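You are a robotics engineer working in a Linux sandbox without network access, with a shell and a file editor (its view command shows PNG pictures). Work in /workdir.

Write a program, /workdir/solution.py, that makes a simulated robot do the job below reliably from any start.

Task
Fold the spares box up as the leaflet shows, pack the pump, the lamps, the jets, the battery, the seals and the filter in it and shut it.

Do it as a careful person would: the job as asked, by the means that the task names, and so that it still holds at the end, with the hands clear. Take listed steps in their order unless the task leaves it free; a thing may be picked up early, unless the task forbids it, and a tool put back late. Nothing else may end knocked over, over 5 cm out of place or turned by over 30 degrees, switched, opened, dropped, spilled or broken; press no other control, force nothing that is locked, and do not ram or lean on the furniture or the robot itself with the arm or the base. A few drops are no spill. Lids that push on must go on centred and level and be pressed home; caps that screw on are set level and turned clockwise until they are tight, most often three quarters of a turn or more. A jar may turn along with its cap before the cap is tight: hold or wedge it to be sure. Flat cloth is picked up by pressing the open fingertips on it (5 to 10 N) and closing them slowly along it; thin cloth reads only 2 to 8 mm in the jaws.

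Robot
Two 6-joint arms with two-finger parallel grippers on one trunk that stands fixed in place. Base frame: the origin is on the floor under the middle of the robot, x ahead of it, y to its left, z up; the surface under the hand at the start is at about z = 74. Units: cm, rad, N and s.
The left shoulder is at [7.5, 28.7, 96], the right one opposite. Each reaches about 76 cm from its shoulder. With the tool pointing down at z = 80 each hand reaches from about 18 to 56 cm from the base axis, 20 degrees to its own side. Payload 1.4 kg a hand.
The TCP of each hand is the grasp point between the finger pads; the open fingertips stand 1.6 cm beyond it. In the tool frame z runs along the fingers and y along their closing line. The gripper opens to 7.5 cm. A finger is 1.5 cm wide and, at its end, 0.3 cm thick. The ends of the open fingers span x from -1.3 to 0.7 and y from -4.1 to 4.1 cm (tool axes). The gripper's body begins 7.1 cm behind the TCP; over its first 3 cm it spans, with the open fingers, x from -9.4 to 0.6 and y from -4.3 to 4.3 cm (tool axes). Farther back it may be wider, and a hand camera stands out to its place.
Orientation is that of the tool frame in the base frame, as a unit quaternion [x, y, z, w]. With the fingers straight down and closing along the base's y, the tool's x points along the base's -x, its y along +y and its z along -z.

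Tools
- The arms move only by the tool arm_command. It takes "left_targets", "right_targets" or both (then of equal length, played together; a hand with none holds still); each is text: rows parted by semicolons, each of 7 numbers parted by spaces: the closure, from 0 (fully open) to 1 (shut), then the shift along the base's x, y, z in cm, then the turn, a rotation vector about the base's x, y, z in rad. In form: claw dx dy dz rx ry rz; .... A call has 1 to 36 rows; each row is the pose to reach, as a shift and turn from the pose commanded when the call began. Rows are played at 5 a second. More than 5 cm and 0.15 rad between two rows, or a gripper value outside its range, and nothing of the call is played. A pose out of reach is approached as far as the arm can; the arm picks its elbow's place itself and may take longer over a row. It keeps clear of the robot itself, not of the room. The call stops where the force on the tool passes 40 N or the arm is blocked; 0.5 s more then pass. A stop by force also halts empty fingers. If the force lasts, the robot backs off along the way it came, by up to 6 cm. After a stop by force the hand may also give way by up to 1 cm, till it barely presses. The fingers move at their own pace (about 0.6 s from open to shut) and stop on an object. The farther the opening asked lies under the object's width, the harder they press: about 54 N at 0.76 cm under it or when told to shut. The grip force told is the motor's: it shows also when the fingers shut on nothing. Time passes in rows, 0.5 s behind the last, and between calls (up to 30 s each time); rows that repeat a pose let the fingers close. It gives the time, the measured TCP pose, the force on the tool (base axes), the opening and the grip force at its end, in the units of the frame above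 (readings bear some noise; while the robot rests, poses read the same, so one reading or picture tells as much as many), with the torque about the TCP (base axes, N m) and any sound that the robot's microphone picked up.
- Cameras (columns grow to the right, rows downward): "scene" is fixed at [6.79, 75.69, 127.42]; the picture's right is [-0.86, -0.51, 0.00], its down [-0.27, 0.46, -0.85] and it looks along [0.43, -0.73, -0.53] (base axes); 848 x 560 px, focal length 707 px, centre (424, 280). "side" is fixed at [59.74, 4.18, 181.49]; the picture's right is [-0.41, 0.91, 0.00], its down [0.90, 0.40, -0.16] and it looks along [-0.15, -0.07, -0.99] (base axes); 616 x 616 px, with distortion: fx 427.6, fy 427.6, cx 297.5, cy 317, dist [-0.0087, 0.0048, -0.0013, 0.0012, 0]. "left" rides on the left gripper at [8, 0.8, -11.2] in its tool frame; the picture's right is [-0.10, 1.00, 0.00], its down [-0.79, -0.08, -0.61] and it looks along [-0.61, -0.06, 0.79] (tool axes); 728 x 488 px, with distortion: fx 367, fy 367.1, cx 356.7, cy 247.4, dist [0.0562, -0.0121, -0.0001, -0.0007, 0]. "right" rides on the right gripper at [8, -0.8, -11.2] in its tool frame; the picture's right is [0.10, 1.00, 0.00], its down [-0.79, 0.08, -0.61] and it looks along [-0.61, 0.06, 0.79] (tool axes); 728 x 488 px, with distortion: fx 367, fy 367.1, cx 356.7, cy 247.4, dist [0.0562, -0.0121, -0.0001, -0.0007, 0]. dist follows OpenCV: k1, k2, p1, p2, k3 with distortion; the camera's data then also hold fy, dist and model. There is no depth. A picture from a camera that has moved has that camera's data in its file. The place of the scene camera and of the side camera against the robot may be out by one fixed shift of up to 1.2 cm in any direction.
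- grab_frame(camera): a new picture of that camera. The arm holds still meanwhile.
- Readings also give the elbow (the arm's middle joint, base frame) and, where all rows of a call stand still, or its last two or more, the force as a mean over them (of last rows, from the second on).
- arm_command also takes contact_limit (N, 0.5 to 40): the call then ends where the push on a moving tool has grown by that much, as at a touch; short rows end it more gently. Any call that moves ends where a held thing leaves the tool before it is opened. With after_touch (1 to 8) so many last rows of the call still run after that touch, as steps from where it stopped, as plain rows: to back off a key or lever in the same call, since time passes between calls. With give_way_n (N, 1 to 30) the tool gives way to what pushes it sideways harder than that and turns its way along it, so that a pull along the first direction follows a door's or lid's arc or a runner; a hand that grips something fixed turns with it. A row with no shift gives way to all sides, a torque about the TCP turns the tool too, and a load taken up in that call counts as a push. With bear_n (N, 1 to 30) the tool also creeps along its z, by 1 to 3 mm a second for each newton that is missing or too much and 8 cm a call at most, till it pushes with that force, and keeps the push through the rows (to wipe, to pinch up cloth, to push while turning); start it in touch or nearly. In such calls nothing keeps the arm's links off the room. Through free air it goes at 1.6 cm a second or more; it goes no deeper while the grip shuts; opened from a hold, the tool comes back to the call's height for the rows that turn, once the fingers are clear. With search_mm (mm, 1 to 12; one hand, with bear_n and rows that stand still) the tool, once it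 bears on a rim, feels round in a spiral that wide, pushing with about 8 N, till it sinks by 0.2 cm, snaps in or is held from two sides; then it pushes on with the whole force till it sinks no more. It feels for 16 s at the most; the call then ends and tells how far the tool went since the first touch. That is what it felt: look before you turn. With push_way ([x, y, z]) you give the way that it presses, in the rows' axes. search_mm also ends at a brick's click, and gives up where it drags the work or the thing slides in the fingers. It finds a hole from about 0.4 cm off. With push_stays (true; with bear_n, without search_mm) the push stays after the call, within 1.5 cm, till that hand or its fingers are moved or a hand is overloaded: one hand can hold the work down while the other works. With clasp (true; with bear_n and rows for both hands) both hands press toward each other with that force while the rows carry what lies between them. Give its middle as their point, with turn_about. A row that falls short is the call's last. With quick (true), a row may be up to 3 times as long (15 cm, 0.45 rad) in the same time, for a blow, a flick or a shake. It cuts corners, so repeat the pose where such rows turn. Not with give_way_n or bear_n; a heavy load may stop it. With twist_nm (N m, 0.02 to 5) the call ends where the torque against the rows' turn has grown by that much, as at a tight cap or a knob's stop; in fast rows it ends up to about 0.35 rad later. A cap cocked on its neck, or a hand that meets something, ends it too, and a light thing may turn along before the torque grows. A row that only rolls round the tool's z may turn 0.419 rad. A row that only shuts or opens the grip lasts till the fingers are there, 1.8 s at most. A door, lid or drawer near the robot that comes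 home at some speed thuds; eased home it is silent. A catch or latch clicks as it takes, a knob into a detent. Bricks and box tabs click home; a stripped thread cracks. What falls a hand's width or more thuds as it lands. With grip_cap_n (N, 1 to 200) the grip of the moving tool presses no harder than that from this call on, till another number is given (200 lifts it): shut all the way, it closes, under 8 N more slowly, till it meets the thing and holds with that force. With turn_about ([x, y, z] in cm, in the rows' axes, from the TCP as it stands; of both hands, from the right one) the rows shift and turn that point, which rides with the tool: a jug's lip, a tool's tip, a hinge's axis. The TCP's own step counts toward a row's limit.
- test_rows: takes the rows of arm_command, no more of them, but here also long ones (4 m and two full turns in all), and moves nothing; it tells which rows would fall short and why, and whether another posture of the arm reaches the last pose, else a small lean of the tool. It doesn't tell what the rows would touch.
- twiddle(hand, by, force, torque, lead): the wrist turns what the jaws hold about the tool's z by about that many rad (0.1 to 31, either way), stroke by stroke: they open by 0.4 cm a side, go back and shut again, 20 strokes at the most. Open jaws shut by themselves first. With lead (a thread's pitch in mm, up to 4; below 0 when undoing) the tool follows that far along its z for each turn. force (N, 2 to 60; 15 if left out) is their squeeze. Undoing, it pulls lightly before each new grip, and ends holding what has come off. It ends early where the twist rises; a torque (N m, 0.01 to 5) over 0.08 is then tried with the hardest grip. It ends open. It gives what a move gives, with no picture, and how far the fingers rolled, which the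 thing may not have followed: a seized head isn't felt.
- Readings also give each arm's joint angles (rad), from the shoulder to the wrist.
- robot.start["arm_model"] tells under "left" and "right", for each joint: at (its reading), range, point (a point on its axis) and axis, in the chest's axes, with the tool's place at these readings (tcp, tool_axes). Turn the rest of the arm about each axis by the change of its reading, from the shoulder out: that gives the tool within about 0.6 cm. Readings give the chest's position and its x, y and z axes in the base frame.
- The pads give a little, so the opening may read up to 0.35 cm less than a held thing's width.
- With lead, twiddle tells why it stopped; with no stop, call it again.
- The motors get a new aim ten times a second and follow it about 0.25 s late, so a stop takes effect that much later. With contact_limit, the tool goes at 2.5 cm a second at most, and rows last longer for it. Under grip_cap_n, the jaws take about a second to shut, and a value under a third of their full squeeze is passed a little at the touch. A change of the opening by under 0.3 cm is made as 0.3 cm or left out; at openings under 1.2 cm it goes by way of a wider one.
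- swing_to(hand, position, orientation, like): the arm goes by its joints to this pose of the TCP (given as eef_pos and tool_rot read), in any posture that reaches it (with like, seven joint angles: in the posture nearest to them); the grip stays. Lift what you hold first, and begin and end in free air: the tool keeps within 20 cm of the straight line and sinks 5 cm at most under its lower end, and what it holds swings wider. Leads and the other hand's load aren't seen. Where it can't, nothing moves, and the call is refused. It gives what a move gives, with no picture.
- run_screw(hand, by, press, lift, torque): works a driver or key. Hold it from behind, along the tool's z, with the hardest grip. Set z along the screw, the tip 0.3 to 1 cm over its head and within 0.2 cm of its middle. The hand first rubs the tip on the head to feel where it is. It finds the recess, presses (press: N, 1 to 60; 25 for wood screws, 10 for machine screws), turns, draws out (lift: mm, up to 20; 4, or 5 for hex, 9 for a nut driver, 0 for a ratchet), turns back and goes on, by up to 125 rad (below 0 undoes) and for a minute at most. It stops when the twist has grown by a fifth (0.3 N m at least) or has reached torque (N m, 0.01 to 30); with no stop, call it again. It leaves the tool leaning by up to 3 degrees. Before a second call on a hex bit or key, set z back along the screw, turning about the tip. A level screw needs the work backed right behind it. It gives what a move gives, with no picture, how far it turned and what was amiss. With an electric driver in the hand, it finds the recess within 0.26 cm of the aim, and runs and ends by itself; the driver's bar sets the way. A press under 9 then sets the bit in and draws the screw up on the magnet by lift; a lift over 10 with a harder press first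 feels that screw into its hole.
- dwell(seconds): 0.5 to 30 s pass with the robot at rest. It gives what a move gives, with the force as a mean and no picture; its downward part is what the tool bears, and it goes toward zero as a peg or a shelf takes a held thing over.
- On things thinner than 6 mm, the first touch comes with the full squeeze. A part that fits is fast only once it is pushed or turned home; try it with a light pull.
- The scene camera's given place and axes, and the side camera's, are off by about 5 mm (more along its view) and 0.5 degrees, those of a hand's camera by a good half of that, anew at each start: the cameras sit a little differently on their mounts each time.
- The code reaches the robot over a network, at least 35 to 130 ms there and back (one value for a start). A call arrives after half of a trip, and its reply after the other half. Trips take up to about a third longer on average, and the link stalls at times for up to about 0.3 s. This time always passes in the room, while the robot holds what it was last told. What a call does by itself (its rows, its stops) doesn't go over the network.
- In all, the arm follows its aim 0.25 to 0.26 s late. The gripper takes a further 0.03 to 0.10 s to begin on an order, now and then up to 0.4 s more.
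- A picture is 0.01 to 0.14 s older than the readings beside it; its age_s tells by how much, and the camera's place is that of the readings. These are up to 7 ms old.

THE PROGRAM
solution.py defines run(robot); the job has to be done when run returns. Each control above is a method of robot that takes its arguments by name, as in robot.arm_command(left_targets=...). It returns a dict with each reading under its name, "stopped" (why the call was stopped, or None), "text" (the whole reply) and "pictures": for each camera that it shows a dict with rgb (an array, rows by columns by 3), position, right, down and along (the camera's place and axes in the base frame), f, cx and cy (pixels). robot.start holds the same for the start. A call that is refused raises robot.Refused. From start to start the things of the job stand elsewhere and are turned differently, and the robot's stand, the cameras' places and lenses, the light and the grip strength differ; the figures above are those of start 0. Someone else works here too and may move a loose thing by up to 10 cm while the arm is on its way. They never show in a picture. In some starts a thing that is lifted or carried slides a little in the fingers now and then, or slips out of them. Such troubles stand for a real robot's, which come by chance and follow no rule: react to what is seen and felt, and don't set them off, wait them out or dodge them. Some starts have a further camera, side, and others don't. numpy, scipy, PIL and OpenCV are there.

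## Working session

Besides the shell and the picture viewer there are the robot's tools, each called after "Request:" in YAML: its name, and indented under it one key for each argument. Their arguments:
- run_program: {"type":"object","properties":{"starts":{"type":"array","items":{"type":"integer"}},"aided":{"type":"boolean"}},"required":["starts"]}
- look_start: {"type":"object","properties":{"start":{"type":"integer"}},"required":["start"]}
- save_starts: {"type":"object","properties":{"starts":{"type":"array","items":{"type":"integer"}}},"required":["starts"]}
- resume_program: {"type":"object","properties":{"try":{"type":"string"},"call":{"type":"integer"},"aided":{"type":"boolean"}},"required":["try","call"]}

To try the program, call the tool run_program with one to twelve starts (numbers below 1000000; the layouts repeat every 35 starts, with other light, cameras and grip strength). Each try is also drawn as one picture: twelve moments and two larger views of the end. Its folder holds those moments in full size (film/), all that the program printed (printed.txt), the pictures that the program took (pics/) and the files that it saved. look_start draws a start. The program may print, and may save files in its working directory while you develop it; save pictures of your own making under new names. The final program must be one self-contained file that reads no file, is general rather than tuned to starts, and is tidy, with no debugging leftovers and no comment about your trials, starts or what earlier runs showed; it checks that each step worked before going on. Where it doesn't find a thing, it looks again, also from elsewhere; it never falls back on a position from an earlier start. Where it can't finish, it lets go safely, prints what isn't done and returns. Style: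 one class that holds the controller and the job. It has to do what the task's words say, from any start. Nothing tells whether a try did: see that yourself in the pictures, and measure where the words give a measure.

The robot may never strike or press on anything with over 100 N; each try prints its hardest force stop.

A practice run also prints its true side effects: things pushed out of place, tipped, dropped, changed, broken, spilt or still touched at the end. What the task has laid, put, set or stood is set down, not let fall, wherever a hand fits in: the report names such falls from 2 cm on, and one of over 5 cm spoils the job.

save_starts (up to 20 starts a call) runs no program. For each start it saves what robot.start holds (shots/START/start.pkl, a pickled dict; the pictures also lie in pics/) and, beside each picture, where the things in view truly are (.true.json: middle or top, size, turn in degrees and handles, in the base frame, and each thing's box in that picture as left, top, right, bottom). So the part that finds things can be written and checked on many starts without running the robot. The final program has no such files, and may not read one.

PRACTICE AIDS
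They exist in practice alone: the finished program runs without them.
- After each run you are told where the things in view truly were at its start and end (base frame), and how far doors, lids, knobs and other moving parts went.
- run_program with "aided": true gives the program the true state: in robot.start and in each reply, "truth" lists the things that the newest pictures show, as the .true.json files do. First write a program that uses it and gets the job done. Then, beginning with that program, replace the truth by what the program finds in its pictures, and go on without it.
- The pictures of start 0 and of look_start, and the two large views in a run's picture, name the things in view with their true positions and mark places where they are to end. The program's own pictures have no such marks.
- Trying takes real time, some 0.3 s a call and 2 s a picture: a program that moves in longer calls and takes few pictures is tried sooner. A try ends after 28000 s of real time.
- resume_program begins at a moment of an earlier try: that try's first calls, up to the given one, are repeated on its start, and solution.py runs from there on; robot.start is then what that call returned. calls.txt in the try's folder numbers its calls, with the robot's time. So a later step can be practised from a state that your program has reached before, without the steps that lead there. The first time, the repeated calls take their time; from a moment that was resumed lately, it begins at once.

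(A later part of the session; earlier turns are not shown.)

```bash
cd /workdir && cat src/a_head.py src/b_arm.py
```

```text
"""Fold the spares box as its leaflet shows, pack the six cartons in it and shut it.

Lengths are in cm, angles in degrees unless they are joint angles, poses are 4 x 4 matrices.
The box frame has its origin on the table under the middle of the box's floor, X across the
blank and Y toward the lid.
"""
import cv2
import numpy as np
from scipy.ndimage import gaussian_filter, map_coordinates
from scipy.optimize import least_squares
from scipy.spatial.transform import Rotation

HANDS = ("left", "right")
JOINTS = [0, 1, 3, 4, 5, 6]
STIFFNESS = np.array([8000, 8000, 8000, 1000, 1000, 1000.0])  # N cm / rad
TABLE = 74.0
CARD = 0.3
OPENING = 7.5
DOWN = np.diag([-1.0, 1.0, -1.0])
TIP = np.array([0.0, 0.0, 1.5])
SET = 0.63  # the share of a fold, beyond its first 8 degrees, that a crease keeps
SETTING = 3.5  # seconds for which a fold is held


def _symmetric(half):
    return half + [(-x, y) for x, y in reversed(half)]


def _blank():
    """name: (parent, a point of the crease, the crease's axis, the flat outline)"""
    panels = {
        "floor": (None, (0, 0), (1, 0), _symmetric([(10.15, -8.15), (10.15, 8.15)])),
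        "front": ("floor", (0, -8.15), (-1, 0), _symmetric([(10.3, -13.47), (10.3, -8.15)])),
        "top": ("front", (0, -13.47), (-1, 0), _symmetric([(9.9, -14.15), (9.9, -13.47)])),
        "inner": ("top", (0, -14.15), (-1, 0), _symmetric([(9.66, -19.15), (9.88, -14.15)])),
        "back": ("floor", (0, 8.15), (1, 0), _symmetric([(10.15, 8.15), (10.15, 13.46)])),
        "lid": ("back", (0, 13.46), (1, 0), _symmetric([(9.75, 13.46), (9.75, 28.76)])),
        "flap": ("lid", (0, 28.76), (1, 0), _symmetric([(9.24, 28.76), (8.1, 33.2)])),
    }
    ear = [(10.47, 7.83), (15.27, 7.83), (15.27, 11.85), (14.27, 13.72), (10.47, 13.72)]
    wing = [(9.75, 14.1), (10.6, 14.2), (11.5, 14.75), (12.45, 16.0), (13.45, 17.55),
            (14.2, 19.0), (14.2, 26.5), (9.75, 28.2)]
    side = [(10.15, -7.83), (15.45, -7.83), (15.45, 7.83), (10.15, 7.83)]
    for s in (1, -1):
        panels["side", s] = ("floor", (s * 10.15, 0), (0, -s), [(s * x, y) for x, y in side])
        panels["wing", s] = ("lid", (s * 9.75, 0), (0, -s), [(s * x, y) for x, y in wing])
        for name, e in (("front ear", -1), ("back ear", 1)):
            panels[name, s] = (("side", s), (0, e * 7.83), (e, 0), [(s * x, e * y) for x, y in ear])
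    return panels


PANELS = _blank()
CREASES = [name for name in PANELS if name != "floor"]


class Unfinished(Exception):
    """A step could not be done."""


def unit(v):
    return np.asarray(v, float) / np.linalg.norm(v)


def spin(vector):
    """The rotation matrix of a rotation vector in rad."""
    angle = np.linalg.norm(vector)
    if angle < 1e-12:
        return np.eye(3)
    x, y, z = np.asarray(vector) / angle
    k = np.array([[0, -z, y], [z, 0, -x], [-y, x, 0]])
    return np.eye(3) + np.sin(angle) * k + (1 - np.cos(angle)) * k @ k


def rot(axis, degrees):
    return spin(np.eye(3)["xyz".index(axis)] * np.radians(degrees))


def turn_of(matrix):
    return Rotation.from_matrix(matrix[:3, :3]).as_rotvec()


def pose(position=(0, 0, 0), rotation=np.eye(3), point=(0, 0, 0)):
    """The pose with this rotation that puts its own point at position."""
    result = np.eye(4)
    result[:3, :3] = rotation
    result[:3, 3] = np.asarray(position, float) - rotation @ np.asarray(point, float)
    return result


def about(centre, step):
    """A shift step[:3] and a turn step[3:] about centre."""
    return pose(centre + np.asarray(step[:3]), spin(step[3:]), centre)


def apply(frame, points):
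    return np.asarray(points, float) @ frame[:3, :3].T + frame[:3, 3]


def inverse(frame):
    return pose((0, 0, 0), frame[:3, :3].T, frame[:3, 3])


def gap(a, b):
    """The shift and turn that lead from pose b to pose a."""
    return np.r_[a[:3, 3] - b[:3, 3], turn_of(a[:3, :3] @ b[:3, :3].T)]


def blend(a, b, share):
    step = gap(b, a) * share
    return pose(a[:3, 3] + step[:3], spin(step[3:]) @ a[:3, :3])


def wrap(degrees, period=360.0):
    return (degrees + period / 2) % period - period / 2


def heading(frame):
    return np.degrees(np.arctan2(frame[1, 0], frame[0, 0]))


def cuboid(xs, ys, zs):
    return np.array([(x, y, z) for x in xs for y in ys for z in zs], float)


def gripper_parts(width):
    """Convex lumps of the gripper in the tool frame."""
    parts = [cuboid((-9.5, 0.7), (-4.4, 4.4), (-7.9, -5.6)), cuboid((-7.3, -1.5), (-2.9, 2.9), (-20, -7.9))]
    for s in (1, -1):
        def slab(x, thick, z):
            return cuboid((x, 0.65), (s * width / 2, s * (width / 2 + thick)), (z,))
        parts.append(np.vstack([slab(-0.8, 0.3, 1.6), slab(-3.4, 0.85, -1.0)]))
        parts.append(np.vstack([slab(-3.4, 0.85, -1.0), slab(-6.3, 1.8, -3.5)]))
        parts.append(np.vstack([slab(-6.3, 1.8, -3.5), slab(-9.6, 2.5, -4.8), slab(-9.6, 2.5, -6.0)]))
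    return parts + [cuboid((-2, 9.5), (-1.6, 1.6), (-12.7, -9.7))]


def filled(part):
    """Points on and in a convex lump."""
    return np.unique(np.vstack([part[:, None] + share * (part - part[:, None]) for share in (0.25, 0.5)]).reshape(-1, 3), axis=0)


BODY = np.vstack([filled(part) for part in gripper_parts(OPENING)])
HOUSING = np.vstack([gripper_parts(OPENING)[k] for k in (0, 1, -1)])


def panel_frames(box, folds):
    """Where each panel's flat outline is carried by the creases."""
    frames = {}
    for name, (parent, point, axis, _) in PANELS.items():
        if parent is None:
            frames[name] = box
        else:
            turn = np.radians(folds[name]) * np.array([*axis, 0.0])
            frames[name] = frames[parent] @ about(np.array([*point, CARD / 2]), np.r_[0, 0, 0, turn])
    return frames


def within(outline, points, margin=0.0):
    """Which points lie in a convex outline that is grown by margin."""
    corners = np.asarray(outline, float)
    along = np.roll(corners, -1, 0) - corners
    normals = np.c_[along[:, 1], -along[:, 0]] / np.linalg.norm(along, axis=1)[:, None]
    normals *= np.sign(((corners - corners.mean(0)) * normals).sum(1))[:, None]
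    return (points[..., :2] @ normals.T - (corners * normals).sum(1) < margin).all(-1)


def project(view, points):
    x, y, z = np.moveaxis(apply(inverse(view["pose"]), points), -1, 0)
    z = np.maximum(z, 0.05)
    x, y = x / z, y / z
    k1, k2, p1, p2, k3 = view["dist"]
    r2 = np.minimum(x * x + y * y, 3.0)
    gain = 1 + r2 * (k1 + r2 * (k2 + r2 * k3))
    x, y = (x * gain + 2 * p1 * x * y + p2 * (r2 + 2 * x * x),
            y * gain + 2 * p2 * x * y + p1 * (r2 + 2 * y * y))
    return np.stack([view["fx"] * x + view["cx"], view["fy"] * y + view["cy"]], -1)


def sample(image, pixels, outside=0.0):
    return map_coordinates(image, [pixels[..., 1], pixels[..., 0]], order=1, cval=outside)


def peak(scores, offsets):
    """The place and height of each row's maximum, between the samples."""
    rows = np.arange(len(scores))
    best = np.clip(scores.argmax(1), 1, scores.shape[1] - 2)
    a, b, c = scores[rows, best - 1], scores[rows, best], scores[rows, best + 1]
    share = np.clip(0.5 * (a - c) / np.minimum(a - 2 * b + c, -1e-6), -1, 1)
    return offsets[best] + share * (offsets[1] - offsets[0]), b


def _edge_samples():
    """Points along the panels' borders: panel, place, outward normal, the crease that lies there."""
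    rows = []
    for index, (name, (_, _, _, outline)) in enumerate(PANELS.items()):
        corners = np.array(outline, float)
        for a, b in zip(corners, np.roll(corners, -1, 0)):
            length = np.linalg.norm(b - a)
            if length < 1.0:
                continue
            normal = unit([b[1] - a[1], a[0] - b[0]])
            normal *= np.sign(normal @ (a - corners.mean(0)))
            crease = -1
            for k, other in enumerate(CREASES):
                parent, point, axis, _ = PANELS[other]
                off = [abs((c[0] - point[0]) * axis[1] - (c[1] - point[1]) * axis[0]) for c in (a, b)]
                if name in (other, parent) and max(off) < 0.05:
                    crease = k
            for share in np.linspace(0.35 / length, 1 - 0.35 / length, max(2, int(length / 0.6))):
                place = a + share * (b - a)
                tab = name == "inner" and normal[1] < -0.9
                if tab and min(abs(abs(place[0]) - 3.95), abs(abs(place[0]) - 7.25)) < 0.4:
                    continue
                place[1] -= 0.28 * (tab and 4 < abs(place[0]) < 7.2)
                rows.append([index, *place, *normal, crease])
    for x in np.r_[np.arange(4.2, 7.1, 0.4), -np.arange(4.2, 7.1, 0.4)]:
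        rows += [[0, x, -7.68, 0, 1, -2], [0, x, -7.22, 0, -1, -2]]
    return np.array(rows)


EDGES = _edge_samples()


class SparesBoxJob:
    """The controller of both arms, their cameras, and the job."""

    def __init__(self, robot):
        self.robot = robot
        self.reading = start = robot.start
        chest = pose(start["chest position"], Rotation.from_matrix(np.array(start["chest axes"]).T).as_matrix())
        self.chain, self.mount, self.command = {}, {}, {}
        for hand in HANDS:
            model = start["arm_model"][hand]
            axes = np.array(model["axis"])[JOINTS] @ chest[:3, :3].T
            self.chain[hand] = {
                "at": np.array(model["at"])[JOINTS],
                "range": np.array(model["range"])[JOINTS],
                "points": apply(chest, np.array(model["point"])[JOINTS]),
                "axes": axes / np.linalg.norm(axes, axis=1)[:, None],
                "tool": chest @ pose(model["tcp"], Rotation.from_matrix(np.array(model["tool_axes"]).T).as_matrix()),
            }
            self.command[hand] = self.chain[hand]["tool"]
            self.mount[hand] = inverse(self.command[hand]) @ self.camera_pose(start["pictures"][hand])
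        self.closure = {hand: 1 - start[hand + "_width"] / OPENING for hand in HANDS}
        self.push = {hand: np.zeros(6) for hand in HANDS}
        self.fixed = [name for name in ("scene", "side") if name in start["pictures"]]
        self.arm_error = {hand: np.zeros(9) for hand in HANDS}
        self.lens_error = {name: np.eye(4) for name in (*HANDS, *self.fixed)}
        self.drift = {hand: np.eye(4) for hand in HANDS}
        self.box = np.eye(4)
        self.folds = dict.fromkeys(CREASES, 0.0)
        self.mirror = 1
        self.fore, self.aft = "right", "left"

    # ---------------------------------------------------------------- kinematics

    def forward(self, hand, joints):
        """The tool's pose, and a point and the axis of each joint."""
        chain, frame, points, axes = self.chain[hand], np.eye(4), [], []
        for point, axis, angle in zip(chain["points"], chain["axes"], joints - chain["at"]):
            points.append(apply(frame, point))
            axes.append(frame[:3, :3] @ axis)
            frame = frame @ pose(point, spin(axis * angle), point)
        return frame @ chain["tool"], np.array(points), np.array(axes)

    def solve(self, hand, target, joints):
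        """Joint angles for a pose, and by how much they miss it."""
        weights = np.array([1, 1, 1, 20, 20, 20.0])
        for _ in range(60):
            tool, points, axes = self.forward(hand, joints)
            miss = gap(target, tool) * weights
            if np.linalg.norm(miss) < 2e-3:
                break
            slope = np.vstack([np.cross(axes, tool[:3, 3] - points).T, axes.T]) * weights[:, None]
            step = np.linalg.solve(slope.T @ slope + 0.5 * np.eye(6), slope.T @ miss)
            before = joints
            joints = np.clip(joints + step / max(1.0, abs(step).max() / 0.3), *self.chain[hand]["range"].T)
            if abs(joints - before).max() < 1e-5:
                break
        return joints, np.linalg.norm(miss)

    def joint_error(self, hand, joints, error=None):
        """How far the links stand from the motors' readings: a fixed offset and a sag under their weight."""
        error = self.arm_error[hand] if error is None else error
        tool, points, axes = self.forward(hand, joints)
        masses = np.array([points[2], points[3], apply(tool, (-4, 0, -12))])
        result = error[:6].copy()
        for k in (1, 2, 3):
            result[k] += error[5 + k] * np.cross(masses[k - 1:] - points[k], (0, 0, -0.01)).sum(0) @ axes[k]
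        return result

    def joints(self, hand):
        return np.array(self.reading[hand + "_joint angles"])[JOINTS]

    def real(self, hand, joints=None):
        """Where the tool truly is at these readings."""
        joints = self.joints(hand) if joints is None else joints
        return self.drift[hand] @ self.forward(hand, joints + self.joint_error(hand, joints))[0]

    def aim(self, hand):
        """Where the tool would truly be if it kept to its command."""
        joints = commanded = self.solve(hand, self.command[hand], self.joints(hand))[0]
        for _ in range(4):
            joints = commanded - self.lean(hand, joints, self.push[hand])
        return self.real(hand, joints)

    def lean(self, hand, joints, force):
        """How far the joints give way under a force that the fingertips exert."""
        tool, points, axes = self.forward(hand, joints)
        return ((np.cross(apply(tool, TIP) - points, force[:3]) + force[3:]) * axes).sum(1) / STIFFNESS

    def motor_angles(self, hand, target, seed, spare=0.0):
        """Readings at which the tool is truly at target, or None where the joints have less than spare left."""
        links, miss = self.solve(hand, inverse(self.drift[hand]) @ target, seed)
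        joints = links - self.joint_error(hand, links - self.arm_error[hand][:6])
        low, high = self.chain[hand]["range"].T
        if miss > 0.05 or joints[2] < 0.36 + 3 * spare or (joints < low + spare).any() or (joints > high - spare).any():
            return None
        return joints

    def posture(self, hand, target, spare=0.0):
        return self.motor_angles(hand, target, np.array([0.3 if hand == "right" else -0.3, 0.7, 1.4, 0.8, 1.57, 0.0]), spare)

    def reaches(self, hand, target):
        body = apply(target, BODY)
        if ((body[:, 0] < 17.8) & (body[:, 2] > 81) & (body[:, 2] < 94)).any():
            return False
        return apply(target, HOUSING)[:, 2].min() > TABLE + 0.6 and self.posture(hand, target, 0.045) is not None

    def bearing(self, hand, point):
        """The direction in which an arm reaches out to a point."""
        x, y = (np.asarray(point) - self.chain[hand]["points"][0])[:2]
        return np.degrees(np.arctan2(y, x))

    def above(self, hand, target, rise):
        """The pose so much higher, leaning outward or drawn in as far as the arm's reach asks."""
        tip = apply(target, TIP) + (0, 0, rise)
        outward = rot("z", self.bearing(hand, tip))[:, 0]
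        for lean in (0, 4, 8, 12, 17, 23, 30, 40, -8, -16):
            for back in (0, 0.2 * rise):
                result = pose(tip - back * outward, spin(np.radians(lean) * np.cross(outward, (0, 0, 1))) @ target[:3, :3], TIP)
                if self.reaches(hand, result):
                    return result
        raise Unfinished(f"the {hand} hand can't get above {np.round(target[:3, 3])}")

    # ---------------------------------------------------------------- motion

    def rows(self, hand, path, step):
        """Commands and closures along a path of true poses.

        A number in the path sets the closure. A pose may be paired with a force that the fingertips
        are to exert there: the soft joints are then aimed that much beyond it."""
        here, closure, push = self.aim(hand), self.closure[hand], self.push[hand]
        joints = self.solve(hand, self.command[hand], self.joints(hand))[0]
        joints = joints - self.lean(hand, joints, push)
        rows = []
        for entry in path:
            if np.isscalar(entry):
                closure = entry
                continue
            target, force = (entry[0], np.r_[entry[1], 0, 0, 0][:6]) if isinstance(entry, tuple) else (entry, np.zeros(6))
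            change = np.linalg.norm((force - push) / (1, 1, 1, 24, 24, 24))
            way = self.way(hand, here, joints, target, step, change)
            for k, joints in enumerate(way, 1):
                exerted = push + k / len(way) * (force - push)
                rows.append((self.forward(hand, joints + self.lean(hand, joints, exerted))[0], closure, exerted))
            here, push = target, force
        if not rows or np.isscalar(path[-1]):
            rows += [(rows[-1][0] if rows else self.command[hand], closure, push)] * 2
        return rows

    def way(self, hand, here, joints, target, step, change):
        """Joint angles row by row: along the straight line where the arm can follow it, else by the joints."""
        def shares(shift, turn):
            count = int(np.ceil(max(1, (shift + 0.25 * change) / step, turn / min(0.125, 0.06 * step) + change / 4)))
            return np.arange(1, count + 1) / count

        straight = [joints]
        for share in shares(*np.linalg.norm(gap(target, here).reshape(2, 3), axis=1)):
            if straight[-1] is not None:
                straight.append(self.motor_angles(hand, blend(here, target, share), straight[-1]))
        if straight[-1] is not None:
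            return straight[1:]
        goal = self.posture(hand, target)
        if goal is None:
            raise Unfinished(f"the {hand} hand can't reach {np.round(target[:3, 3])}")
        poses = [self.forward(hand, joints + share * (goal - joints))[0] for share in np.linspace(0, 1, 11)]
        pace = 10 * np.max([np.linalg.norm(gap(a, b).reshape(2, 3), axis=1) for a, b in zip(poses, poses[1:])], 0)
        return [joints + share * (goal - joints) for share in shares(*pace)]

    def play(self, rows, **options):
        """Play rows of one hand or both; tells whether they were stopped."""
        length = max(map(len, rows.values()))
        rows = {hand: part + part[-1:] * (length - len(part)) for hand, part in rows.items()}
        for first in range(0, length, 36):
            texts = {}
            for hand, part in rows.items():
                texts[hand + "_targets"] = ";".join(
                    " ".join(f"{value:.4f}" for value in (np.clip(closure, 0, 1), *gap(target, self.command[hand])))
                    for target, closure, _ in part[first:first + 36])
            self.reading = self.robot.arm_command(**texts, **options)
            for hand, part in rows.items():
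                self.command[hand], self.closure[hand], self.push[hand] = part[first:first + 36][-1]
            for hand in HANDS:
                if self.reading["stopped"] or hand + " hand out of reach" in self.reading["text"]:
                    self.command[hand], self.push[hand] = self.forward(hand, self.joints(hand))[0], np.zeros(6)
            if self.reading["stopped"]:
                return True
        return False

    def take_stock(self, hand):
        """In free air the tool keeps to its command, unless a stop has changed that unnoticed."""
        tool = self.forward(hand, self.joints(hand))[0]
        if np.linalg.norm(gap(self.command[hand], tool) * (1, 1, 1, 15, 15, 15)) > 0.8:
            self.command[hand] = tool

    def move(self, hand, *path, step=3.5, **options):
        return self.play({hand: self.rows(hand, path, step)}, **options)

    def move_both(self, paths, step=3.5, **options):
        return self.play({hand: self.rows(hand, path, step) for hand, path in paths.items()}, **options)

    def travel(self, hand, target, closure, *then, height=12.0):
        """Go to target over the top of everything on the table."""
        here = self.aim(hand)
        rises = [TABLE + height - apply(place, TIP)[2] for place in (here, target)]
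        near = np.linalg.norm(gap(here, target) * (1, 1, 0, 6, 6, 6)) < 7
        path = [] if near else [self.above(hand, place, rise) for place, rise in zip((here, target), rises) if rise > 1]
        if rises[0] > 1 and not near:
            return self.move(hand, path[0], closure, *path[1:], target, *then)
        return self.move(hand, closure, *path, target, *then)

    def shifted(self, target, shift):
        return pose(shift) @ target

    def settle(self, hand, target, tolerance=0.15, axes=(1, 1, 1)):
        """Make up for the joints' friction until the fingertips are at target."""
        for _ in range(3):
            miss = (apply(target, TIP) - apply(self.real(hand), TIP)) * axes
            if np.linalg.norm(miss) < tolerance or np.linalg.norm(miss) > 1.5:
                break
            self.move(hand, self.shifted(self.aim(hand), miss))
```

```bash
cd /workdir && cat src/d_fold.py src/z_dev.py
```

```text
    # ---------------------------------------------------------------- folding

    def hinge(self, name, along):
        """A crease's frame: x leads out over the flat panel, y along the crease, z off the parent."""
        parent, point, axis, _ = PANELS[name]
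        axis, up = np.array([*axis, 0.0]), np.array([0, 0, 1.0])
        origin = np.array([*point, CARD / 2]) + along * abs(axis)
        return panel_frames(self.box, self.folds)[parent] @ pose(origin, np.c_[np.cross(up, axis), -axis, up])

    def hold(self, hand, spot, force):
        """Pin the blank to the table with the shut fingers."""
        point = apply(self.box, (*spot, CARD))
        target = pose(point, rot("z", self.bearing(hand, point)) @ rot("y", -25) @ DOWN, TIP + (0.6, 0, 0.1))
        self.travel(hand, self.shifted(target, (0, 0, 1.5)), 0.97)
        self.move(hand, self.shifted(target, (0, 0, -0.4)), (target, (0, 0, -force)), step=1.2)

    def let_go(self, hand):
        self.move(hand, self.aim(hand), self.above(hand, self.aim(hand), 12))

    def choose_grip(self, hand, stance, first, last, lean_cost):
        """The grip across a crease with which the hand gets farthest from first toward last, and how far."""
        best = (-np.inf, None, None)
        for lean in (0, 12, 24, 35, 43):
            for flip in (1, -1):
                grip = rot("z", 90 * flip) @ rot("y", -lean) @ DOWN
                if last - lean_cost * lean > best[0] and self.reaches(hand, stance(grip, first)):
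                    for angle in np.arange(last, max(first, best[0] + lean_cost * lean), -2):
                        if all(self.reaches(hand, stance(grip, a)) for a in (angle, (first + angle) / 2)):
                            best = (angle - lean_cost * lean, grip, angle)
                            break
        if best[1] is None:
            raise Unfinished(f"the {hand} hand can't reach the crease")
        return best[1:]

    def straddle(self, hinge, grip, foot, roll, width, press=0.0, lift=0.0):
        """The pose and push of a hand whose inner fingertip stands on a flap's parent, foot from the crease."""
        inward = np.array([0, -np.sign(grip[0, 1]) * width / 2, 0])
        target = hinge @ pose((-foot, 0, CARD / 2), rot("y", -roll) @ grip, TIP + inward)
        arm, down = target[:3, :3] @ inward, -hinge[:3, :3] @ rot("y", -roll / 2)[:, 2]
        return target, np.r_[(press - lift) * down, np.cross(arm, (press + lift) * down)]

    def land(self, hand, target, force, width, clearance):
        """Set the fingertips down; tells how much higher than expected they meet the work."""
        self.travel(hand, self.shifted(target, (0, 0, clearance)), 1 - width / OPENING)
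        self.move(hand, self.shifted(target, (0, 0, -0.5)), (target, force), step=1.2)
        return np.array([0, 0, np.clip(gap(self.real(hand), target)[2], -0.5, 0.5)])

    def pry(self, hand, hinge, edge, squeeze=14):
        """Raise a low flap: one fingertip holds its parent down, the other drags its edge up as the hand rolls."""
        def at(*stance):
            return self.straddle(hinge, grip, 0.5, *stance)

        wide, span = edge[0] + 1.3, edge[0] + 0.1
        grip, roll = self.choose_grip(hand, lambda grip, a: self.straddle(hinge, grip, 0.5, a, span)[0], -3.3, 46, 0.6)
        say('pry', roll, np.degrees(np.arccos(-grip[2,2])))
        hinge = self.shifted(hinge, self.land(hand, *at(-3.3, wide, 6, -4), wide, 2 + edge[2]))
        self.move(hand, at(-3.3, wide, 16, -5), 1 - (span - 1.8) / OPENING, at(-3.3, span, 16, -5), step=1, grip_cap_n=squeeze)
        self.rest(0.7)
        self.tell(hand, 'bite')
        self.move(hand, at(0, span, 21, 1), at(6, span, 21, 3), step=0.5)
        self.tell(hand, 'r6!')
        if not self.move(hand, at(15, span, 21, 3), at(roll, span - 0.3, 17, 3), step=0.5, grip_cap_n=20):
            self.rest(2.5 if self.reading[hand + "_grip_force"] > 3 else 0.5)
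        self.tell(hand, 'rolled')
        self.move(hand, 1 - wide / OPENING, at(roll / 2, wide, 6), at(0, wide)[0], self.above(hand, at(0, wide)[0], 7))

    def crease(self, hand, hinge, edge, top):
        """Fold a half raised flap over to top: the inner fingertip stands on the parent while the fingers close."""
        def at(*stance):
            return self.straddle(hinge, grip, foot, *stance)

        length, foot = np.hypot(edge[0], edge[2]), min(4.3, 6.9 - edge[0])
        wide = min(OPENING, foot + max(edge[0], 0) + 1.2)
        grip, roll = self.choose_grip(hand, lambda grip, a: self.straddle(hinge, grip, foot, a, 5)[0], 0, 38, 0.6)
        hinge = self.shifted(hinge, self.land(hand, *at(0, wide, 6), wide, 1.5 + edge[2]))
        lean, path = np.radians(roll), [at(0, wide, 16)]
        last = (foot * np.sin(np.radians(top)) + 0.2) / np.sin(np.radians(top) - lean)
        last = max(last, foot * np.cos(lean) + length * np.cos(np.radians(top) - lean))
        say('crease', roll, np.degrees(np.arccos(-grip[2,2])), foot, last)
        for share in np.linspace(0, 1, 13)[1:]:
            width = wide + share * (last - wide)
            turn = roll * np.clip((foot + 1.5 - width) / (foot + 1.5 - 3.6), 0, 1)
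            path += [1 - width / OPENING, at(turn, width, 16, -6 * share)]
        self.move(hand, *path, step=1.0, grip_cap_n=200)
        self.rest(SETTING)
        self.tell(hand, 'top')
        self.move(hand, 1 - (foot + 1.2) / OPENING, at(roll / 2, foot + 1.2, 6), at(0, foot + 1.2)[0], self.above(hand, at(0, foot + 1.2)[0], 8))

    def rest(self, seconds):
        self.reading = self.robot.dwell(seconds=seconds)

    def gripping(self, hinge, grip, angle, reach):
        """The pose of a hand that pinches a flap from its free edge, the fingertips so far from the crease."""
        return hinge @ pose((0, 0, 0), rot("y", 90 - angle)) @ pose((0, 0, reach), grip, TIP)

    def bend(self, hand, hinge, angle, top, reach=2.5):
        """Pinch a raised flap, swing it over to top, and hold it there while the crease sets."""
        grip, top = self.choose_grip(hand, lambda grip, a: self.gripping(hinge, grip, a, reach), 90, top, 0.05)
        say('bend', top, np.degrees(np.arccos(-grip[2,2])))
        upright = self.gripping(hinge, grip, 90, reach)
        astride = self.shifted(upright, hinge[:3, 0] * 3.3 * np.cos(np.radians(angle)))
        arc = [self.gripping(hinge, grip, a, reach) for a in np.linspace(90, top, 5)]
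        self.travel(hand, self.above(hand, astride, 4.5), 0.2, astride)
        self.move(hand, 1, upright, 1, grip_cap_n=200)
        if 0.08 < self.reading[hand + "_width"] < 0.6:
            self.move(hand, *[(target, (0, 0, -3)) for target in arc[1:]])
            self.rest(SETTING)
            self.tell(hand, 'top'); say('   roll short', np.degrees(gap(arc[-1], self.real(hand))[3:] @ hinge[:3, :3]))
        self.move(hand, *arc[-2::-1], 0.3, upright, upright, self.above(hand, upright, 5.5))

    def raise_flap(self, hand, name, along, wanted, top):
        """Work a flap until it stands at the wanted angle by itself."""
        for _ in range(7):
            self.look(hand)
            angle, hinge = self.folds[name], self.hinge(name, along)
            if angle >= wanted:
                return
            if angle < 36:
                self.pry(hand, hinge, self.edge(name, hinge, along))
            else:
                self.crease(hand, hinge, self.edge(name, hinge, along), top)
        raise Unfinished(f"the {name} doesn't stay up")

    def tilt(self, hand, top):
        """Pitch the box by a side, so that the table bends the flat front wall up."""
        crease = self.hinge("front", 0)
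        swings = [crease @ pose((0, 0, 0), rot("y", a)) @ inverse(crease) for a in np.linspace(0, top, 5)]
        grips = [self.gripping(self.hinge(("side", side), -4), rot("z", 90 * flip) @ rot("y", -lean) @ DOWN, 90, 2.3)
                 for lean in (0, 12) for side in (-1, 1) for flip in (1, -1)]
        upright = next(grip for grip in grips if all(self.reaches(hand, swing @ grip) for swing in swings))
        arc = [swing @ upright for swing in swings]
        self.travel(hand, self.above(hand, upright, 4.5), 0.3, upright)
        self.move(hand, 1, grip_cap_n=200)
        self.move(hand, *[(target, (0, 0, -2)) for target in arc[1:]], step=2)
        self.rest(SETTING)
        self.move(hand, *arc[-2::-1], step=2)
        self.move(hand, 0.3, upright, upright, self.above(hand, upright, 5.5))

    def ear_grip(self, name, flip, angle):
        """The pose of a hand that pinches an ear from above."""
        end, side = (-1 if name[0] == "front ear" else 1), name[1]
        swing = pose((side * 10.15, end * 7.83, 0), rot("z", end * side * angle))
        return self.box @ swing @ pose((0, end * (4.5 if flip * end < 0 else 3.8), 3.2), rot("z", 90 * flip) @ DOWN, TIP)

    def swing_ear(self, hand, name, top):
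        """Pinch an ear and swing it toward top, as far as the wrist goes."""
        angle, plans = self.folds[name], []
        for flip in (1, -1):
            for first in angle + np.array([0, 15, 30]):
                angles = [a for a in np.linspace(first, top, 13)]
                fine = np.cumprod([self.reaches(hand, self.ear_grip(name, flip, a)) for a in angles])
                if fine[1]:
                    plans.append((angles[fine.sum() - 1] - 0.1 * first, flip, angles[:fine.sum()]))
        _, flip, angles = max(plans)
        say('ear plan', flip, angles[0], angles[-1])
        arc = [self.ear_grip(name, flip, a) for a in angles]
        side = panel_frames(self.box, self.folds)[name]
        astride = self.shifted(arc[0], (apply(side, (name[1] * 14.2, (-1 if name[0] == "front ear" else 1) * 11.8, 0.15)) - apply(arc[0], TIP)) * (1, 1, 0))
        self.travel(hand, self.above(hand, astride, 4), 0.3, astride)
        self.move(hand, 1, arc[0], 1, grip_cap_n=200)
        self.tell(hand, 'pinch')
        self.move(hand, *arc[1:])
        self.rest(SETTING)
        self.tell(hand, 'top')
        back = [self.ear_grip(name, flip, a) for a in np.linspace(angles[-1], max(angles[0], SET * (angles[-1] - 8)), 5)]
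        self.move(hand, *back[1:], 0.5, back[-1], back[-1], self.above(hand, back[-1], 5))

    def carry(self, hand, name, grip, goal):
        """Slide the box to goal by a wall that stands."""
        upright = self.gripping(self.hinge(name, -4), grip, 90, 2.3)
        self.travel(hand, self.above(hand, upright, 4.5), 0.3, upright)
        self.move(hand, 1, grip_cap_n=200)
        there = goal @ inverse(self.box) @ upright
        self.move(hand, there, step=2)
        self.move(hand, 0.3, there, there, self.above(hand, there, 5.5))
        self.box = goal

    def edge(self, name, hinge, along):
        """Where the middle of a flap's free edge is in a crease's frame."""
        _, point, axis, outline = PANELS[name]
        outward = np.array([-axis[1], axis[0]])
        length = ((np.array(outline) - point) @ outward).max()
        place = (*(point + length * outward + along * np.abs(axis)), CARD / 2)
        return apply(inverse(hinge) @ panel_frames(self.box, self.folds)[name], place)

    def rolling(self, grip, front, bend, width, tilt, force, reach=3.7, slant=0.0):
        """The pose and push of a hand whose inner fingertip bears on the inner wall's outer face."""
        folds = {**self.folds, "front": front, "top": bend, "inner": bend}
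        frame, hinge = panel_frames(self.box, folds)["inner"], self.hinge("front", 0)
        inward = np.array([0, -np.sign(grip[0, 1]) * (width / 2 + 0.15), 0])
        turn = hinge[:3, :3] @ rot("y", tilt) @ grip
        push = force * spin(np.radians(slant) * hinge[:3, 1]) @ frame[:3, 2]
        return (pose(apply(frame, (0, -14.15 - reach, -0.15)), turn, TIP + inward), np.r_[push, np.cross(turn @ inward, push)])

    def roll_front(self, hand):
        hinge = self.hinge("front", 0)
        grip = rot("z", 90) @ DOWN
        grip = grip if self.reaches(hand, hinge @ pose((9, 0, 3), grip, TIP)) else rot("z", -90) @ DOWN
        front, bend = self.folds["front"], (self.folds["top"] + self.folds["inner"]) / 2
        edge = self.edge("inner", hinge, 0)
        total = front + 2 * bend
        tilt = np.interp(total, (30, 90), (40, 22))
        under = hinge @ pose((edge[0] + 0.3, 0, max(0.5, edge[2] - 1.8)), rot("y", tilt) @ grip, TIP)
        outside = self.shifted(under, 1.5 * hinge[:3, 0])
        self.travel(hand, self.above(hand, outside, 3), 0.98, outside, under)
        self.tell(hand, 'under!')
        path = []
        for share in np.linspace(0, 1, 7)[1:]:
            f, b = front + share * (75 - front), bend + share * max(0, 25 - bend)
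            total = f + 2 * b
            path.append(self.rolling(grip, f, b, 0.1, np.interp(total, (30, 90), (40, 22)), 3.5, slant=-np.interp(total, (20, 70), (35, 0))))
        for e in path:
            self.move(hand, e, step=1.5); self.tell(hand, 'up!')
        path = []
        for share in np.linspace(0, 1, 5)[1:]:
            path += [1 - 6.5 * share / OPENING, self.rolling(grip, 75 + 15 * share, b + 5 * share, 6.5 * share, 22, 4)]
        self.move(hand, *path, step=1.5); self.tell(hand, 'open!')
        for bend in (40, 48, 56):
            self.move(hand, self.rolling(grip, 90, bend, 6.5, 22, 6), step=1.5); self.tell(hand, 'down!')
        self.ck('down')
        for bend, tilt in ((57, 20), (63, 17), (70, 12), (77, 8), (84, 3), (90, 0)):
            target = self.rolling(grip, 90, bend, 0, tilt, 0)[0]
            width = max(0.9, (8.3 + apply(inverse(self.box) @ target, TIP)[1] - 0.15) / np.cos(np.radians(tilt)))
            target, push = self.rolling(grip, 90, bend, width, tilt, 6)
            self.move(hand, 1 - width / OPENING, (target, (0, 0, min(-2, push[2]))), step=1.5, grip_cap_n=30); self.tell(hand, 'close!')
        self.move(hand, 0.95, (target, (0, 0, -6)), 0.95); self.tell(hand, 'shut!')
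        self.move(hand, 0.6, target, target, self.above(hand, target, 8))

# ======================================================================= development only
import pickle, base64, zlib, time, traceback
np.set_printoptions(precision=2, suppress=True, linewidth=200)
_dbg = open("dbg.txt", "w")
def say(*a):
    print(*[round(float(x), 2) if isinstance(x, (float, np.floating)) else x for x in a], file=_dbg, flush=True)

SHORT = {"right side": "S+", "left side": "S-", "right front ear": "F+", "left front ear": "F-", "right back ear": "B+",
         "left back ear": "B-", "front wall": "fr", "wall top": "top", "inner wall": "in", "back wall": "bk", "lid": "lid",
         "lid flap": "flap", "right lid wing": "W+", "left lid wing": "W-"}

KEYS = {"right side": ("side", 1), "left side": ("side", -1), "right front ear": ("front ear", 1), "left front ear": ("front ear", -1),
        "right back ear": ("back ear", 1), "left back ear": ("back ear", -1), "front wall": "front", "wall top": "top", "inner wall": "inner",
        "back wall": "back", "lid": "lid", "lid flap": "flap", "right lid wing": ("wing", 1), "left lid wing": ("wing", -1)}

class Spy:
    def __init__(s, robot, n=0):
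        s._r, s.n, s.start, s.Refused = robot, n, robot.start, robot.Refused
        s.truth = {t["name"]: t for t in robot.start.get("truth", [])}
        s.fresh = set(s.truth)
    def __getattr__(s, name):
        f = getattr(s._r, name)
        def call(**kw):
            s.n += 1
            try:
                r = f(**kw)
            except s.Refused as e:
                say("REFUSED", name, e); raise
            s.truth.update({t["name"]: t for t in r.get("truth", [])})
            s.fresh = {t["name"] for t in r.get("truth", [])}
            for l in r["text"].split("\n"):
                if any(w in l for w in ("sound", "click", "hear", "thud", "short")): say("   !", s.n, l[:200])
            if r.get("stopped") and "contact_limit" not in kw: say("   ! stopped", s.n, r["stopped"][:150])
            return r
        return call

class Dev(SparesBoxJob):
    def __init__(s, robot, state=None):
        if state is None:
            super().__init__(Spy(robot))
        else:
            d = pickle.loads(zlib.decompress(base64.b64decode(state)))
            s.robot = Spy(robot, d.pop("_n")); s.push = {hand: np.zeros(6) for hand in HANDS}; s.__dict__.update(d)
        s.shots = []; s.stiff = []
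        if "bias" not in s.__dict__: s.bias = s.box @ inverse(pose((34.9, 1.3, TABLE), rot("z", -9))) if state else np.eye(4)
    def ck(s, name):
        d = {k: v for k, v in s.__dict__.items() if k not in ("robot", "shots", "sightings", "stiff")}
        d["reading"] = {k: v for k, v in s.reading.items() if k not in ("pictures", "truth")}
        d["_n"] = s.robot.n
        pickle.dump(d, open(f"ck_{name}.pkl", "wb"))
        say("== checkpoint", name, "call", s.robot.n, "t", s.reading["t"])
    def angles(s):
        return " ".join(f"{SHORT[k[11:]]}{'' if k in s.robot.fresh else '?'}={t['now']:.0f}" for k, t in s.robot.truth.items() if "now" in t and abs(t["now"]) > 0.5)
    def tell(s, hand, tag="", point=TIP):
        if tag in ("top", "rolled") or tag.endswith("!"): s.pic(hand)
        back = inverse(s.box); at = apply(back @ s.real(hand), point); b = s.robot.truth.get("spares box")
        say(f"{s.robot.n} t={s.reading['t']}", tag, hand[0], "at", at, "lag", apply(back @ s.aim(hand), point) - at,
            "F", back[:3, :3] @ s.reading[hand + "_contact_force"], "w", s.reading[hand + "_width"], "g", s.reading[hand + "_grip_force"], "|", s.angles(), "|",
            (b["centre"], b["yaw"], b["tilt"]) if b else "", "STOP" if s.reading.get("stopped") else "")
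    def play(s, rows, **o):
        r = super().play(rows, **o)
        for h in HANDS:
            q = s.joints(h)
            s.stiff.append((h, s.solve(h, s.command[h], q)[0], q, s.reading[h + "_contact_force"], s.reading[h + "_moment"], s.forward(h, q), r))
        return r
    def pic(s, camera):
        return s.robot.grab_frame(camera=camera)
    def true_box(s):
        b = s.robot.truth["spares box"]
        return pose((*b["centre"][:2], TABLE), rot("z", b["yaw"]))
    def true_folds(s):
        return {KEYS[k[11:]]: t["now"] for k, t in s.robot.truth.items() if "now" in t}
    def sync(s, *cameras):
        for c in cameras:
            r = s.pic(c)
            s.shots.append({"camera": c, "picture": {**r["pictures"][c], "rgb": np.asarray(r["pictures"][c]["rgb"], np.uint8)}, "state": s.state(), "truth": dict(s.robot.truth), "fresh": set(s.robot.fresh)})
        s.box = s.bias @ s.true_box(); s.folds.update(s.true_folds())
    def look(s, hand):
        s.take_stock(hand); s.sync(hand); s.tell(hand, 'look')
    def state(s):
        d = {k: v for k, v in s.__dict__.items() if k not in ("robot", "shots", "sightings", "stiff")}
        d["reading"] = {k: v for k, v in s.reading.items() if k not in ("pictures", "truth")}
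        return pickle.loads(pickle.dumps(d))
```

```bash
cd /workdir && cat src/c_see.py
```

```text
    # ---------------------------------------------------------------- pictures

    @staticmethod
    def camera_pose(picture):
        axes = np.array([picture["right"], picture["down"], picture["along"]], float).T
        return pose(picture["position"], Rotation.from_matrix(axes).as_matrix())

    def view(self, camera, picture=None):
        """A new picture, with the camera's true pose and a mask of what the robot doesn't hide."""
        if picture is None:
            picture = self.robot.grab_frame(camera=camera)["pictures"][camera]
        rgb = np.asarray(picture["rgb"], np.float32)
        smooth = gaussian_filter(rgb, (0.7, 0.7, 0))
        view = {"camera": camera, "rgb": rgb, "fx": picture["f"], "fy": picture.get("fy", picture["f"]),
                "cx": picture["cx"], "cy": picture["cy"], "dist": picture.get("dist", np.zeros(5)),
                "warm": smooth[..., 0] - smooth[..., 2], "light": smooth.mean(2),
                "tint": np.log((smooth[..., 0] + 6) / (smooth[..., 2] + 6)), "told": self.camera_pose(picture)}
        if camera in HANDS:
            view["joints"] = self.solve(camera, view["told"] @ inverse(self.mount[camera]), self.joints(camera))[0]
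        self.place(view)
        view["clear"] = self.unhidden(view)
        return view

    def place(self, view):
        camera = view["camera"]
        if camera in HANDS:
            view["pose"] = self.real(camera, view["joints"]) @ self.mount[camera] @ self.lens_error[camera]
        else:
            view["pose"] = view["told"] @ self.lens_error[camera]

    def unhidden(self, view):
        lumps = [cuboid((-6, 16.6), (-41, 41), (84, 92))]
        for hand in HANDS:
            own = hand == view["camera"]
            joints = view["joints"] if own else self.joints(hand)
            parts = gripper_parts(self.reading[hand + "_width"])
            lumps += [apply(self.real(hand, joints), part) for part in (parts[:-1] if own else parts)]
            _, points, axes = self.forward(hand, joints)
            links = [*points[:5], points[4] + 6 * axes[4] * (1 if hand == "right" else -1)]
            ball = cuboid((-3, 3), (-3, 3), (-3, 3))
            lumps += [np.vstack([a + ball, b + ball]) for a, b in zip(links, links[1:]) if not own]
        hidden = np.zeros(view["light"].shape, np.uint8)
        for lump in lumps:
            points = (lump[:, None, None] + np.linspace(0, 1, 5)[:, None] * (lump[None] - lump[:, None])[:, :, None])
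            points = points.reshape(-1, 3)
            points = points[apply(inverse(view["pose"]), points)[:, 2] > 1.0]
            if len(points) > 2:
                pixels = np.clip(project(view, points), -3000, 3000).astype(np.int32)
                cv2.fillConvexPoly(hidden, cv2.convexHull(pixels), 1)
        hidden = cv2.dilate(hidden, np.ones((11, 11) if view["camera"] in HANDS else (5, 5)))
        return (hidden == 0).astype(np.float32)

    def fit_fingers(self, view):
        """Set a hand camera's place right by the outline of its open fingers."""
        hand = view["camera"]
        half = self.reading[hand + "_width"] / 2
        points, normals = [], []
        for s in (1, -1):
            for z in np.linspace(-4.9, 1.0, 24):
                thick = np.interp(z, (-5.3, -1.2, 0.0, 1.2), (2.45, 0.82, 0.56, 0.33))
                points.append((0.6, s * (half + thick), z))
                normals.append((0, s, 0.4 if z < -1.2 else 0.2))
            points += [(0.3, s * (half + 0.12), 1.58)] * 4
            normals += [(0.7, 0, 0.7)] * 4
        points, normals = np.array(points), np.array(normals)
        level = np.log(view["light"] + 10)

        def seen(step, places):
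            return project({**view, "pose": self.mount[hand] @ about(np.zeros(3), step)}, places)

        step, spread = np.zeros(6), np.array([0.2, 0.2, 0.2, 0.004, 0.004, 0.004])
        for reach in (24, 14, 7, 4):
            pixels = seen(step, points)
            outward = seen(step, points + 0.05 * normals) - pixels
            outward /= np.linalg.norm(outward, axis=1)[:, None]
            offsets = np.arange(-reach - 2, reach + 2.1, 0.5)
            line = pixels[:, None] + offsets[:, None] * outward[:, None]
            values = sample(view["light"], line)
            found, _ = peak(values[:, 4:] - values[:, :-4], offsets[2:-2])
            targets = pixels + found[:, None] * outward
            good = sample(level, targets + 3 * outward) - sample(level, targets - 3 * outward) > 0.4
            step = least_squares(lambda x: np.r_[((seen(x, points) - targets) * outward).sum(1)[good] / (reach / 4),
                                                 x / spread], step, loss="soft_l1", x_scale=spread).x
        self.lens_error[hand] = about(np.zeros(3), step)
        return good.sum()

    # ---------------------------------------------------------------- the box in pictures

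    def covered(self, frames, eye, points, margin):
        """For each point: whether card lies before it, and whether its ray meets card at all."""
        before, met = np.zeros(len(points), bool), np.zeros(len(points), bool)
        for name, frame in frames.items():
            back = inverse(frame)
            start, ends = apply(back, eye), apply(back, points)
            rise = ends[:, 2] - start[2]
            share = (CARD / 2 - start[2]) / np.where(abs(rise) < 1e-9, 1e-9, rise)
            hit = within(PANELS[name][3], start + share[:, None] * (ends - start), margin) & (share > 0)
            met |= hit
            before |= hit & ((1 - share) * np.linalg.norm(ends - start, axis=1) > 0.25)
        return before, met

    def outline(self, view, box, folds):
        """The edges of the box that this view should show."""
        frames = panel_frames(box, folds)
        stack = np.array(list(frames.values()))[EDGES[:, 0].astype(int)]
        eye = view["pose"][:3, 3]
        middle = np.einsum("nij,nj->ni", stack[:, :3], np.c_[EDGES[:, 1:3], np.tile((CARD / 2, 1), (len(EDGES), 1))])
        outward = np.einsum("nij,nj->ni", stack[:, :3, :2], EDGES[:, 3:5])
        rays = (eye - middle) / np.linalg.norm(eye - middle, axis=1)[:, None]
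        facing = (rays * stack[:, :3, 2]).sum(1)
        crease = EDGES[:, 5].astype(int)
        bend = np.where(crease >= 0, np.array([folds[name] for name in CREASES])[crease], 0.0)
        points = middle + (np.sign(facing) * CARD / 2)[:, None] * stack[:, :3, 2]
        points -= (np.sign(facing) * CARD / 2 * np.tan(np.radians(np.clip(bend, 0, 100) / 2)))[:, None] * outward
        pixels = project(view, points)
        along = project(view, points + 0.05 * np.cross(outward, stack[:, :3, 2])) - pixels
        normals = np.c_[along[:, 1], -along[:, 0]] / (np.linalg.norm(along, axis=1)[:, None] + 1e-9)
        normals *= np.sign((normals * (project(view, points + 0.05 * outward) - pixels)).sum(1))[:, None]
        keep = (abs(facing) > 0.13) & ((crease < 0) | (bend > 35)) & (sample(view["clear"], pixels) > 0.99)
        keep &= apply(inverse(view["pose"]), points)[:, 2] > 3
        keep[keep] = ~self.covered(frames, eye, points[keep], 0.1)[0]
        sideways = outward - (outward * rays).sum(1)[:, None] * rays
        beside = points + 0.55 * sideways / np.linalg.norm(sideways, axis=1)[:, None]
        free = ~self.covered(frames, eye, beside[keep], 0.0)[1] | (crease[keep] == -2)
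        return {"panel": EDGES[keep, 0].astype(int), "local": np.einsum("nji,nj->ni", stack[keep, :3, :3], points[keep] - stack[keep, :3, 3]),
                "pixels": pixels[keep], "normals": normals[keep], "free": free, "cut": crease[keep] < 0,
                "slot": crease[keep] == -2}

    def edge_strength(self, view, edges, reach):
        """How much each place along the edges' normals looks like the end of a card face."""
        offsets = np.arange(-reach - 3, reach + 3.1, 0.5)
        line = edges["pixels"][:, None] + offsets[:, None] * edges["normals"][:, None]
        warm, light, tint, clear = (sample(view[key], line) for key in ("warm", "light", "tint", "clear"))
        inner, outer = slice(4, -8), slice(8, -4)
        drop = (warm[:, inner] - warm[:, outer]) / (np.maximum(warm[:, :-12], 0) + 15)
        change = (light[:, inner] - light[:, outer]) / (light[:, :-12] + 15)
        shade = np.where(edges["cut"][:, None], np.maximum(change, -0.7 * change), abs(change))
        strength = np.where(edges["free"][:, None], drop, 2 * shade)
        strength *= (tint[:, :-12] > 0.22) & (clear[:, :-12] > 0.99) & (clear[:, 12:] > 0.99)
        return strength, offsets[6:-6]

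    def fit_box(self, views, box, folds, box_spread, fold_spread, view_spread, reaches=(24, 14, 8, 5, 3)):
        """Fit the box's pose, its creases and the views' poses to the edges in the pictures.

        The spreads tell how far each may be off. Returns the box, the folds, the information
        matrix of all unknowns and the share of the expected edges that were found."""
        size = 6 + len(CREASES)
        spread = np.r_[box_spread, np.radians([fold_spread.get(name, 1.0) for name in CREASES]),
                       np.concatenate([view_spread(view) for view in views])]
        carries = np.zeros((len(PANELS), len(CREASES)), bool)
        for index, name in enumerate(PANELS):
            while name != "floor":
                carries[index, CREASES.index(name)] = True
                name = PANELS[name][0]
        total, folds = np.zeros(len(spread)), dict(folds)
        for reach in reaches:
            found = []
            for view in views:
                edges = self.outline(view, box, folds)
                near = reach if view["camera"] in HANDS else max(2, round(reach / 3))
                strength, offsets = self.edge_strength(view, edges, near)
                offset, height = peak(np.minimum(strength, 0.6 + 0.1 * strength) * (1 - 0.3 * (offsets / near) ** 2), offsets)
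                edges["targets"] = edges["pixels"] + offset[:, None] * edges["normals"]
                edges["trust"] = np.where(edges["free"], 1.0 * (height > 0.2), 0.35 * (height > 0.13))
                edges["trust"] *= ~edges["slot"] | (reach <= 5)
                edges["scale"] = max(0.6, near / 5)
                found.append(edges)
            for _ in range(3):
                frames = panel_frames(box, folds)
                stack = np.array(list(frames.values()))
                pivots = np.array([apply(frames[name], (*PANELS[name][1], CARD / 2)) for name in CREASES])
                axes = np.array([frames[name][:3, :2] @ PANELS[name][2] for name in CREASES])
                normal, pull, hits, expected = np.diag(spread ** -2.0), total / spread ** 2, 0, 1
                for k, (view, edges) in enumerate(zip(views, found)):
                    frame = stack[edges["panel"]]
                    points = np.einsum("nij,nj->ni", frame[:, :3, :3], edges["local"]) + frame[:, :3, 3]
                    pixels = project(view, points)
                    miss = ((pixels - edges["targets"]) * edges["normals"]).sum(1)
                    grade = np.stack([((project(view, points + 0.01 * axis) - pixels) * edges["normals"]).sum(1) / 0.01
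                                      for axis in np.eye(3)], 1)
                    slope = np.zeros((len(points), len(spread)))
                    slope[:, :6] = np.c_[grade, np.cross(points - box[:3, 3], grade)]
                    slope[:, 6:size] = (np.cross(axes, points[:, None] - pivots) * grade[:, None]).sum(2) * carries[edges["panel"]]
                    slope[:, size + 6 * k:size + 6 * k + 6] = -np.c_[grade, np.cross(points - self.pivot(view), grade)]
                    weight = edges["trust"] / (1 + (miss / edges["scale"]) ** 2) / (2.5 * edges["scale"]) ** 2
                    normal += slope.T @ (slope * weight[:, None])
                    pull += slope.T @ (weight * miss)
                    hits += (edges["free"] & (edges["trust"] > 0) & (abs(miss) < 1.5)).sum()
                    expected += edges["free"].sum()
                step = -np.linalg.solve(normal, pull)
                total += step
                box = about(box[:3, 3], step[:6]) @ box
                folds = {name: folds[name] + np.degrees(step[6 + k]) for k, name in enumerate(CREASES)}
                for k, view in enumerate(views):
                    view["pose"] = about(self.pivot(view), step[size + 6 * k:size + 6 * k + 6]) @ view["pose"]
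        return {"box": box, "folds": folds, "information": normal, "share": hits / expected, "hits": hits}

    def pivot(self, view):
        """The point about which a view's pose is least sure to turn: a hand's TCP, or the camera."""
        if view["camera"] in HANDS:
            return (view["pose"] @ inverse(self.mount[view["camera"]]))[:3, 3]
        return view["pose"][:3, 3]

    # ---------------------------------------------------------------- finding the blank, calibration

    def top_view(self, view, key, grid):
        pixels = project(view, grid)
        seen = (sample(view["clear"], pixels) > 0.99) & (apply(inverse(view["pose"]), grid)[..., 2] > 1)
        return sample(view[key], pixels), seen

    def find_blank(self, views):
        """The flat blank's rough pose: its shape is slid and turned over the card-coloured places."""
        cell = 0.75
        xs, ys = np.arange(-15, 105, cell), np.arange(-75, 75, cell)
        grid = np.stack([*np.meshgrid(xs, ys, indexing="ij"), np.full((len(xs), len(ys)), TABLE + CARD)], -1)
        votes = np.zeros(grid.shape[:2], np.float32)
        for view in views:
            tint, seen = self.top_view(view, "tint", grid)
            votes += seen * np.clip((tint - 0.27) / 0.12, -1, 1) * (tint < 0.95)
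        span = np.arange(-49, 50) * cell
        local = np.stack([*np.meshgrid(span, span, indexing="ij"), np.zeros((99, 99))], -1)
        best = (-np.inf, None)
        for yaw in range(0, 360, 3):
            points = local @ rot("z", yaw)
            shape = np.any([within(panel[3], points, 0.2) for panel in PANELS.values()], 0).astype(np.float32)
            scores = cv2.matchTemplate(votes, shape, cv2.TM_CCORR)
            i, j = np.unravel_index(scores.argmax(), scores.shape)
            if scores[i, j] / shape.sum() > best[0]:
                best = (scores[i, j] / shape.sum(), pose((xs[i + 49], ys[j + 49], TABLE), rot("z", yaw)))
        return best[1] if best[0] > 0.35 else None

    def locate_view(self, view, box, spread):
        """A view's pose against the flat blank, with its information matrix."""
        view = dict(view)
        fit = self.fit_box([view], box, self.folds, np.full(6, 1e-5), dict.fromkeys(CREASES, 0.01),
                           lambda _: spread, reaches=(60, 45, 30, 20, 12, 7, 4, 3, 3))
        if fit["share"] < 0.55 or fit["hits"] < 50:
            return None
        return {**view, "in box": inverse(box) @ view["pose"], "information": fit["information"][-6:, -6:]}

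    def calibrate(self, sightings):
        """Find the arms' and the fixed cameras' errors, and the blank's pose, from views of the blank."""
        spread = np.r_[5, 5, 0.2, np.tile(np.r_[np.full(6, 0.03), 0.02, 0.02, 0.03], 2),
                       np.tile([0.9, 0.9, 0.9, 0.008, 0.008, 0.008], len(self.fixed))]
        first = self.box
        for hand in HANDS:
            self.drift[hand] = np.eye(4)
        roots = []
        for view in sightings:
            play = np.r_[np.full(3, 0.12), np.full(3, 0.004)] if view["camera"] in HANDS else np.full(6, 1e-4)
            roots.append(np.linalg.cholesky(np.linalg.inv(np.linalg.inv(view["information"]) + np.diag(play ** 2))).T)

        def residuals(x):
            self.box = about(first[:3, 3], np.r_[x[:2], 0, 0, 0, x[2]]) @ first
            for k, hand in enumerate(HANDS):
                self.arm_error[hand] = x[3 + 9 * k:12 + 9 * k]
            for k, camera in enumerate(self.fixed):
                self.lens_error[camera] = about(np.zeros(3), x[21 + 6 * k:27 + 6 * k])
            result = [x / spread]
            for view, root in zip(sightings, roots):
                self.place(view)
                measured = {**view, "pose": self.box @ view["in box"]}
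                result.append(root @ np.r_[self.pivot(measured) - self.pivot(view), gap(measured["pose"], view["pose"])[3:]])
            return np.concatenate(result)

        best = least_squares(residuals, np.zeros(len(spread)), x_scale=spread, loss="soft_l1", f_scale=2.0, max_nfev=12)
        return residuals(best.x)[len(spread):].reshape(-1, 6)
```

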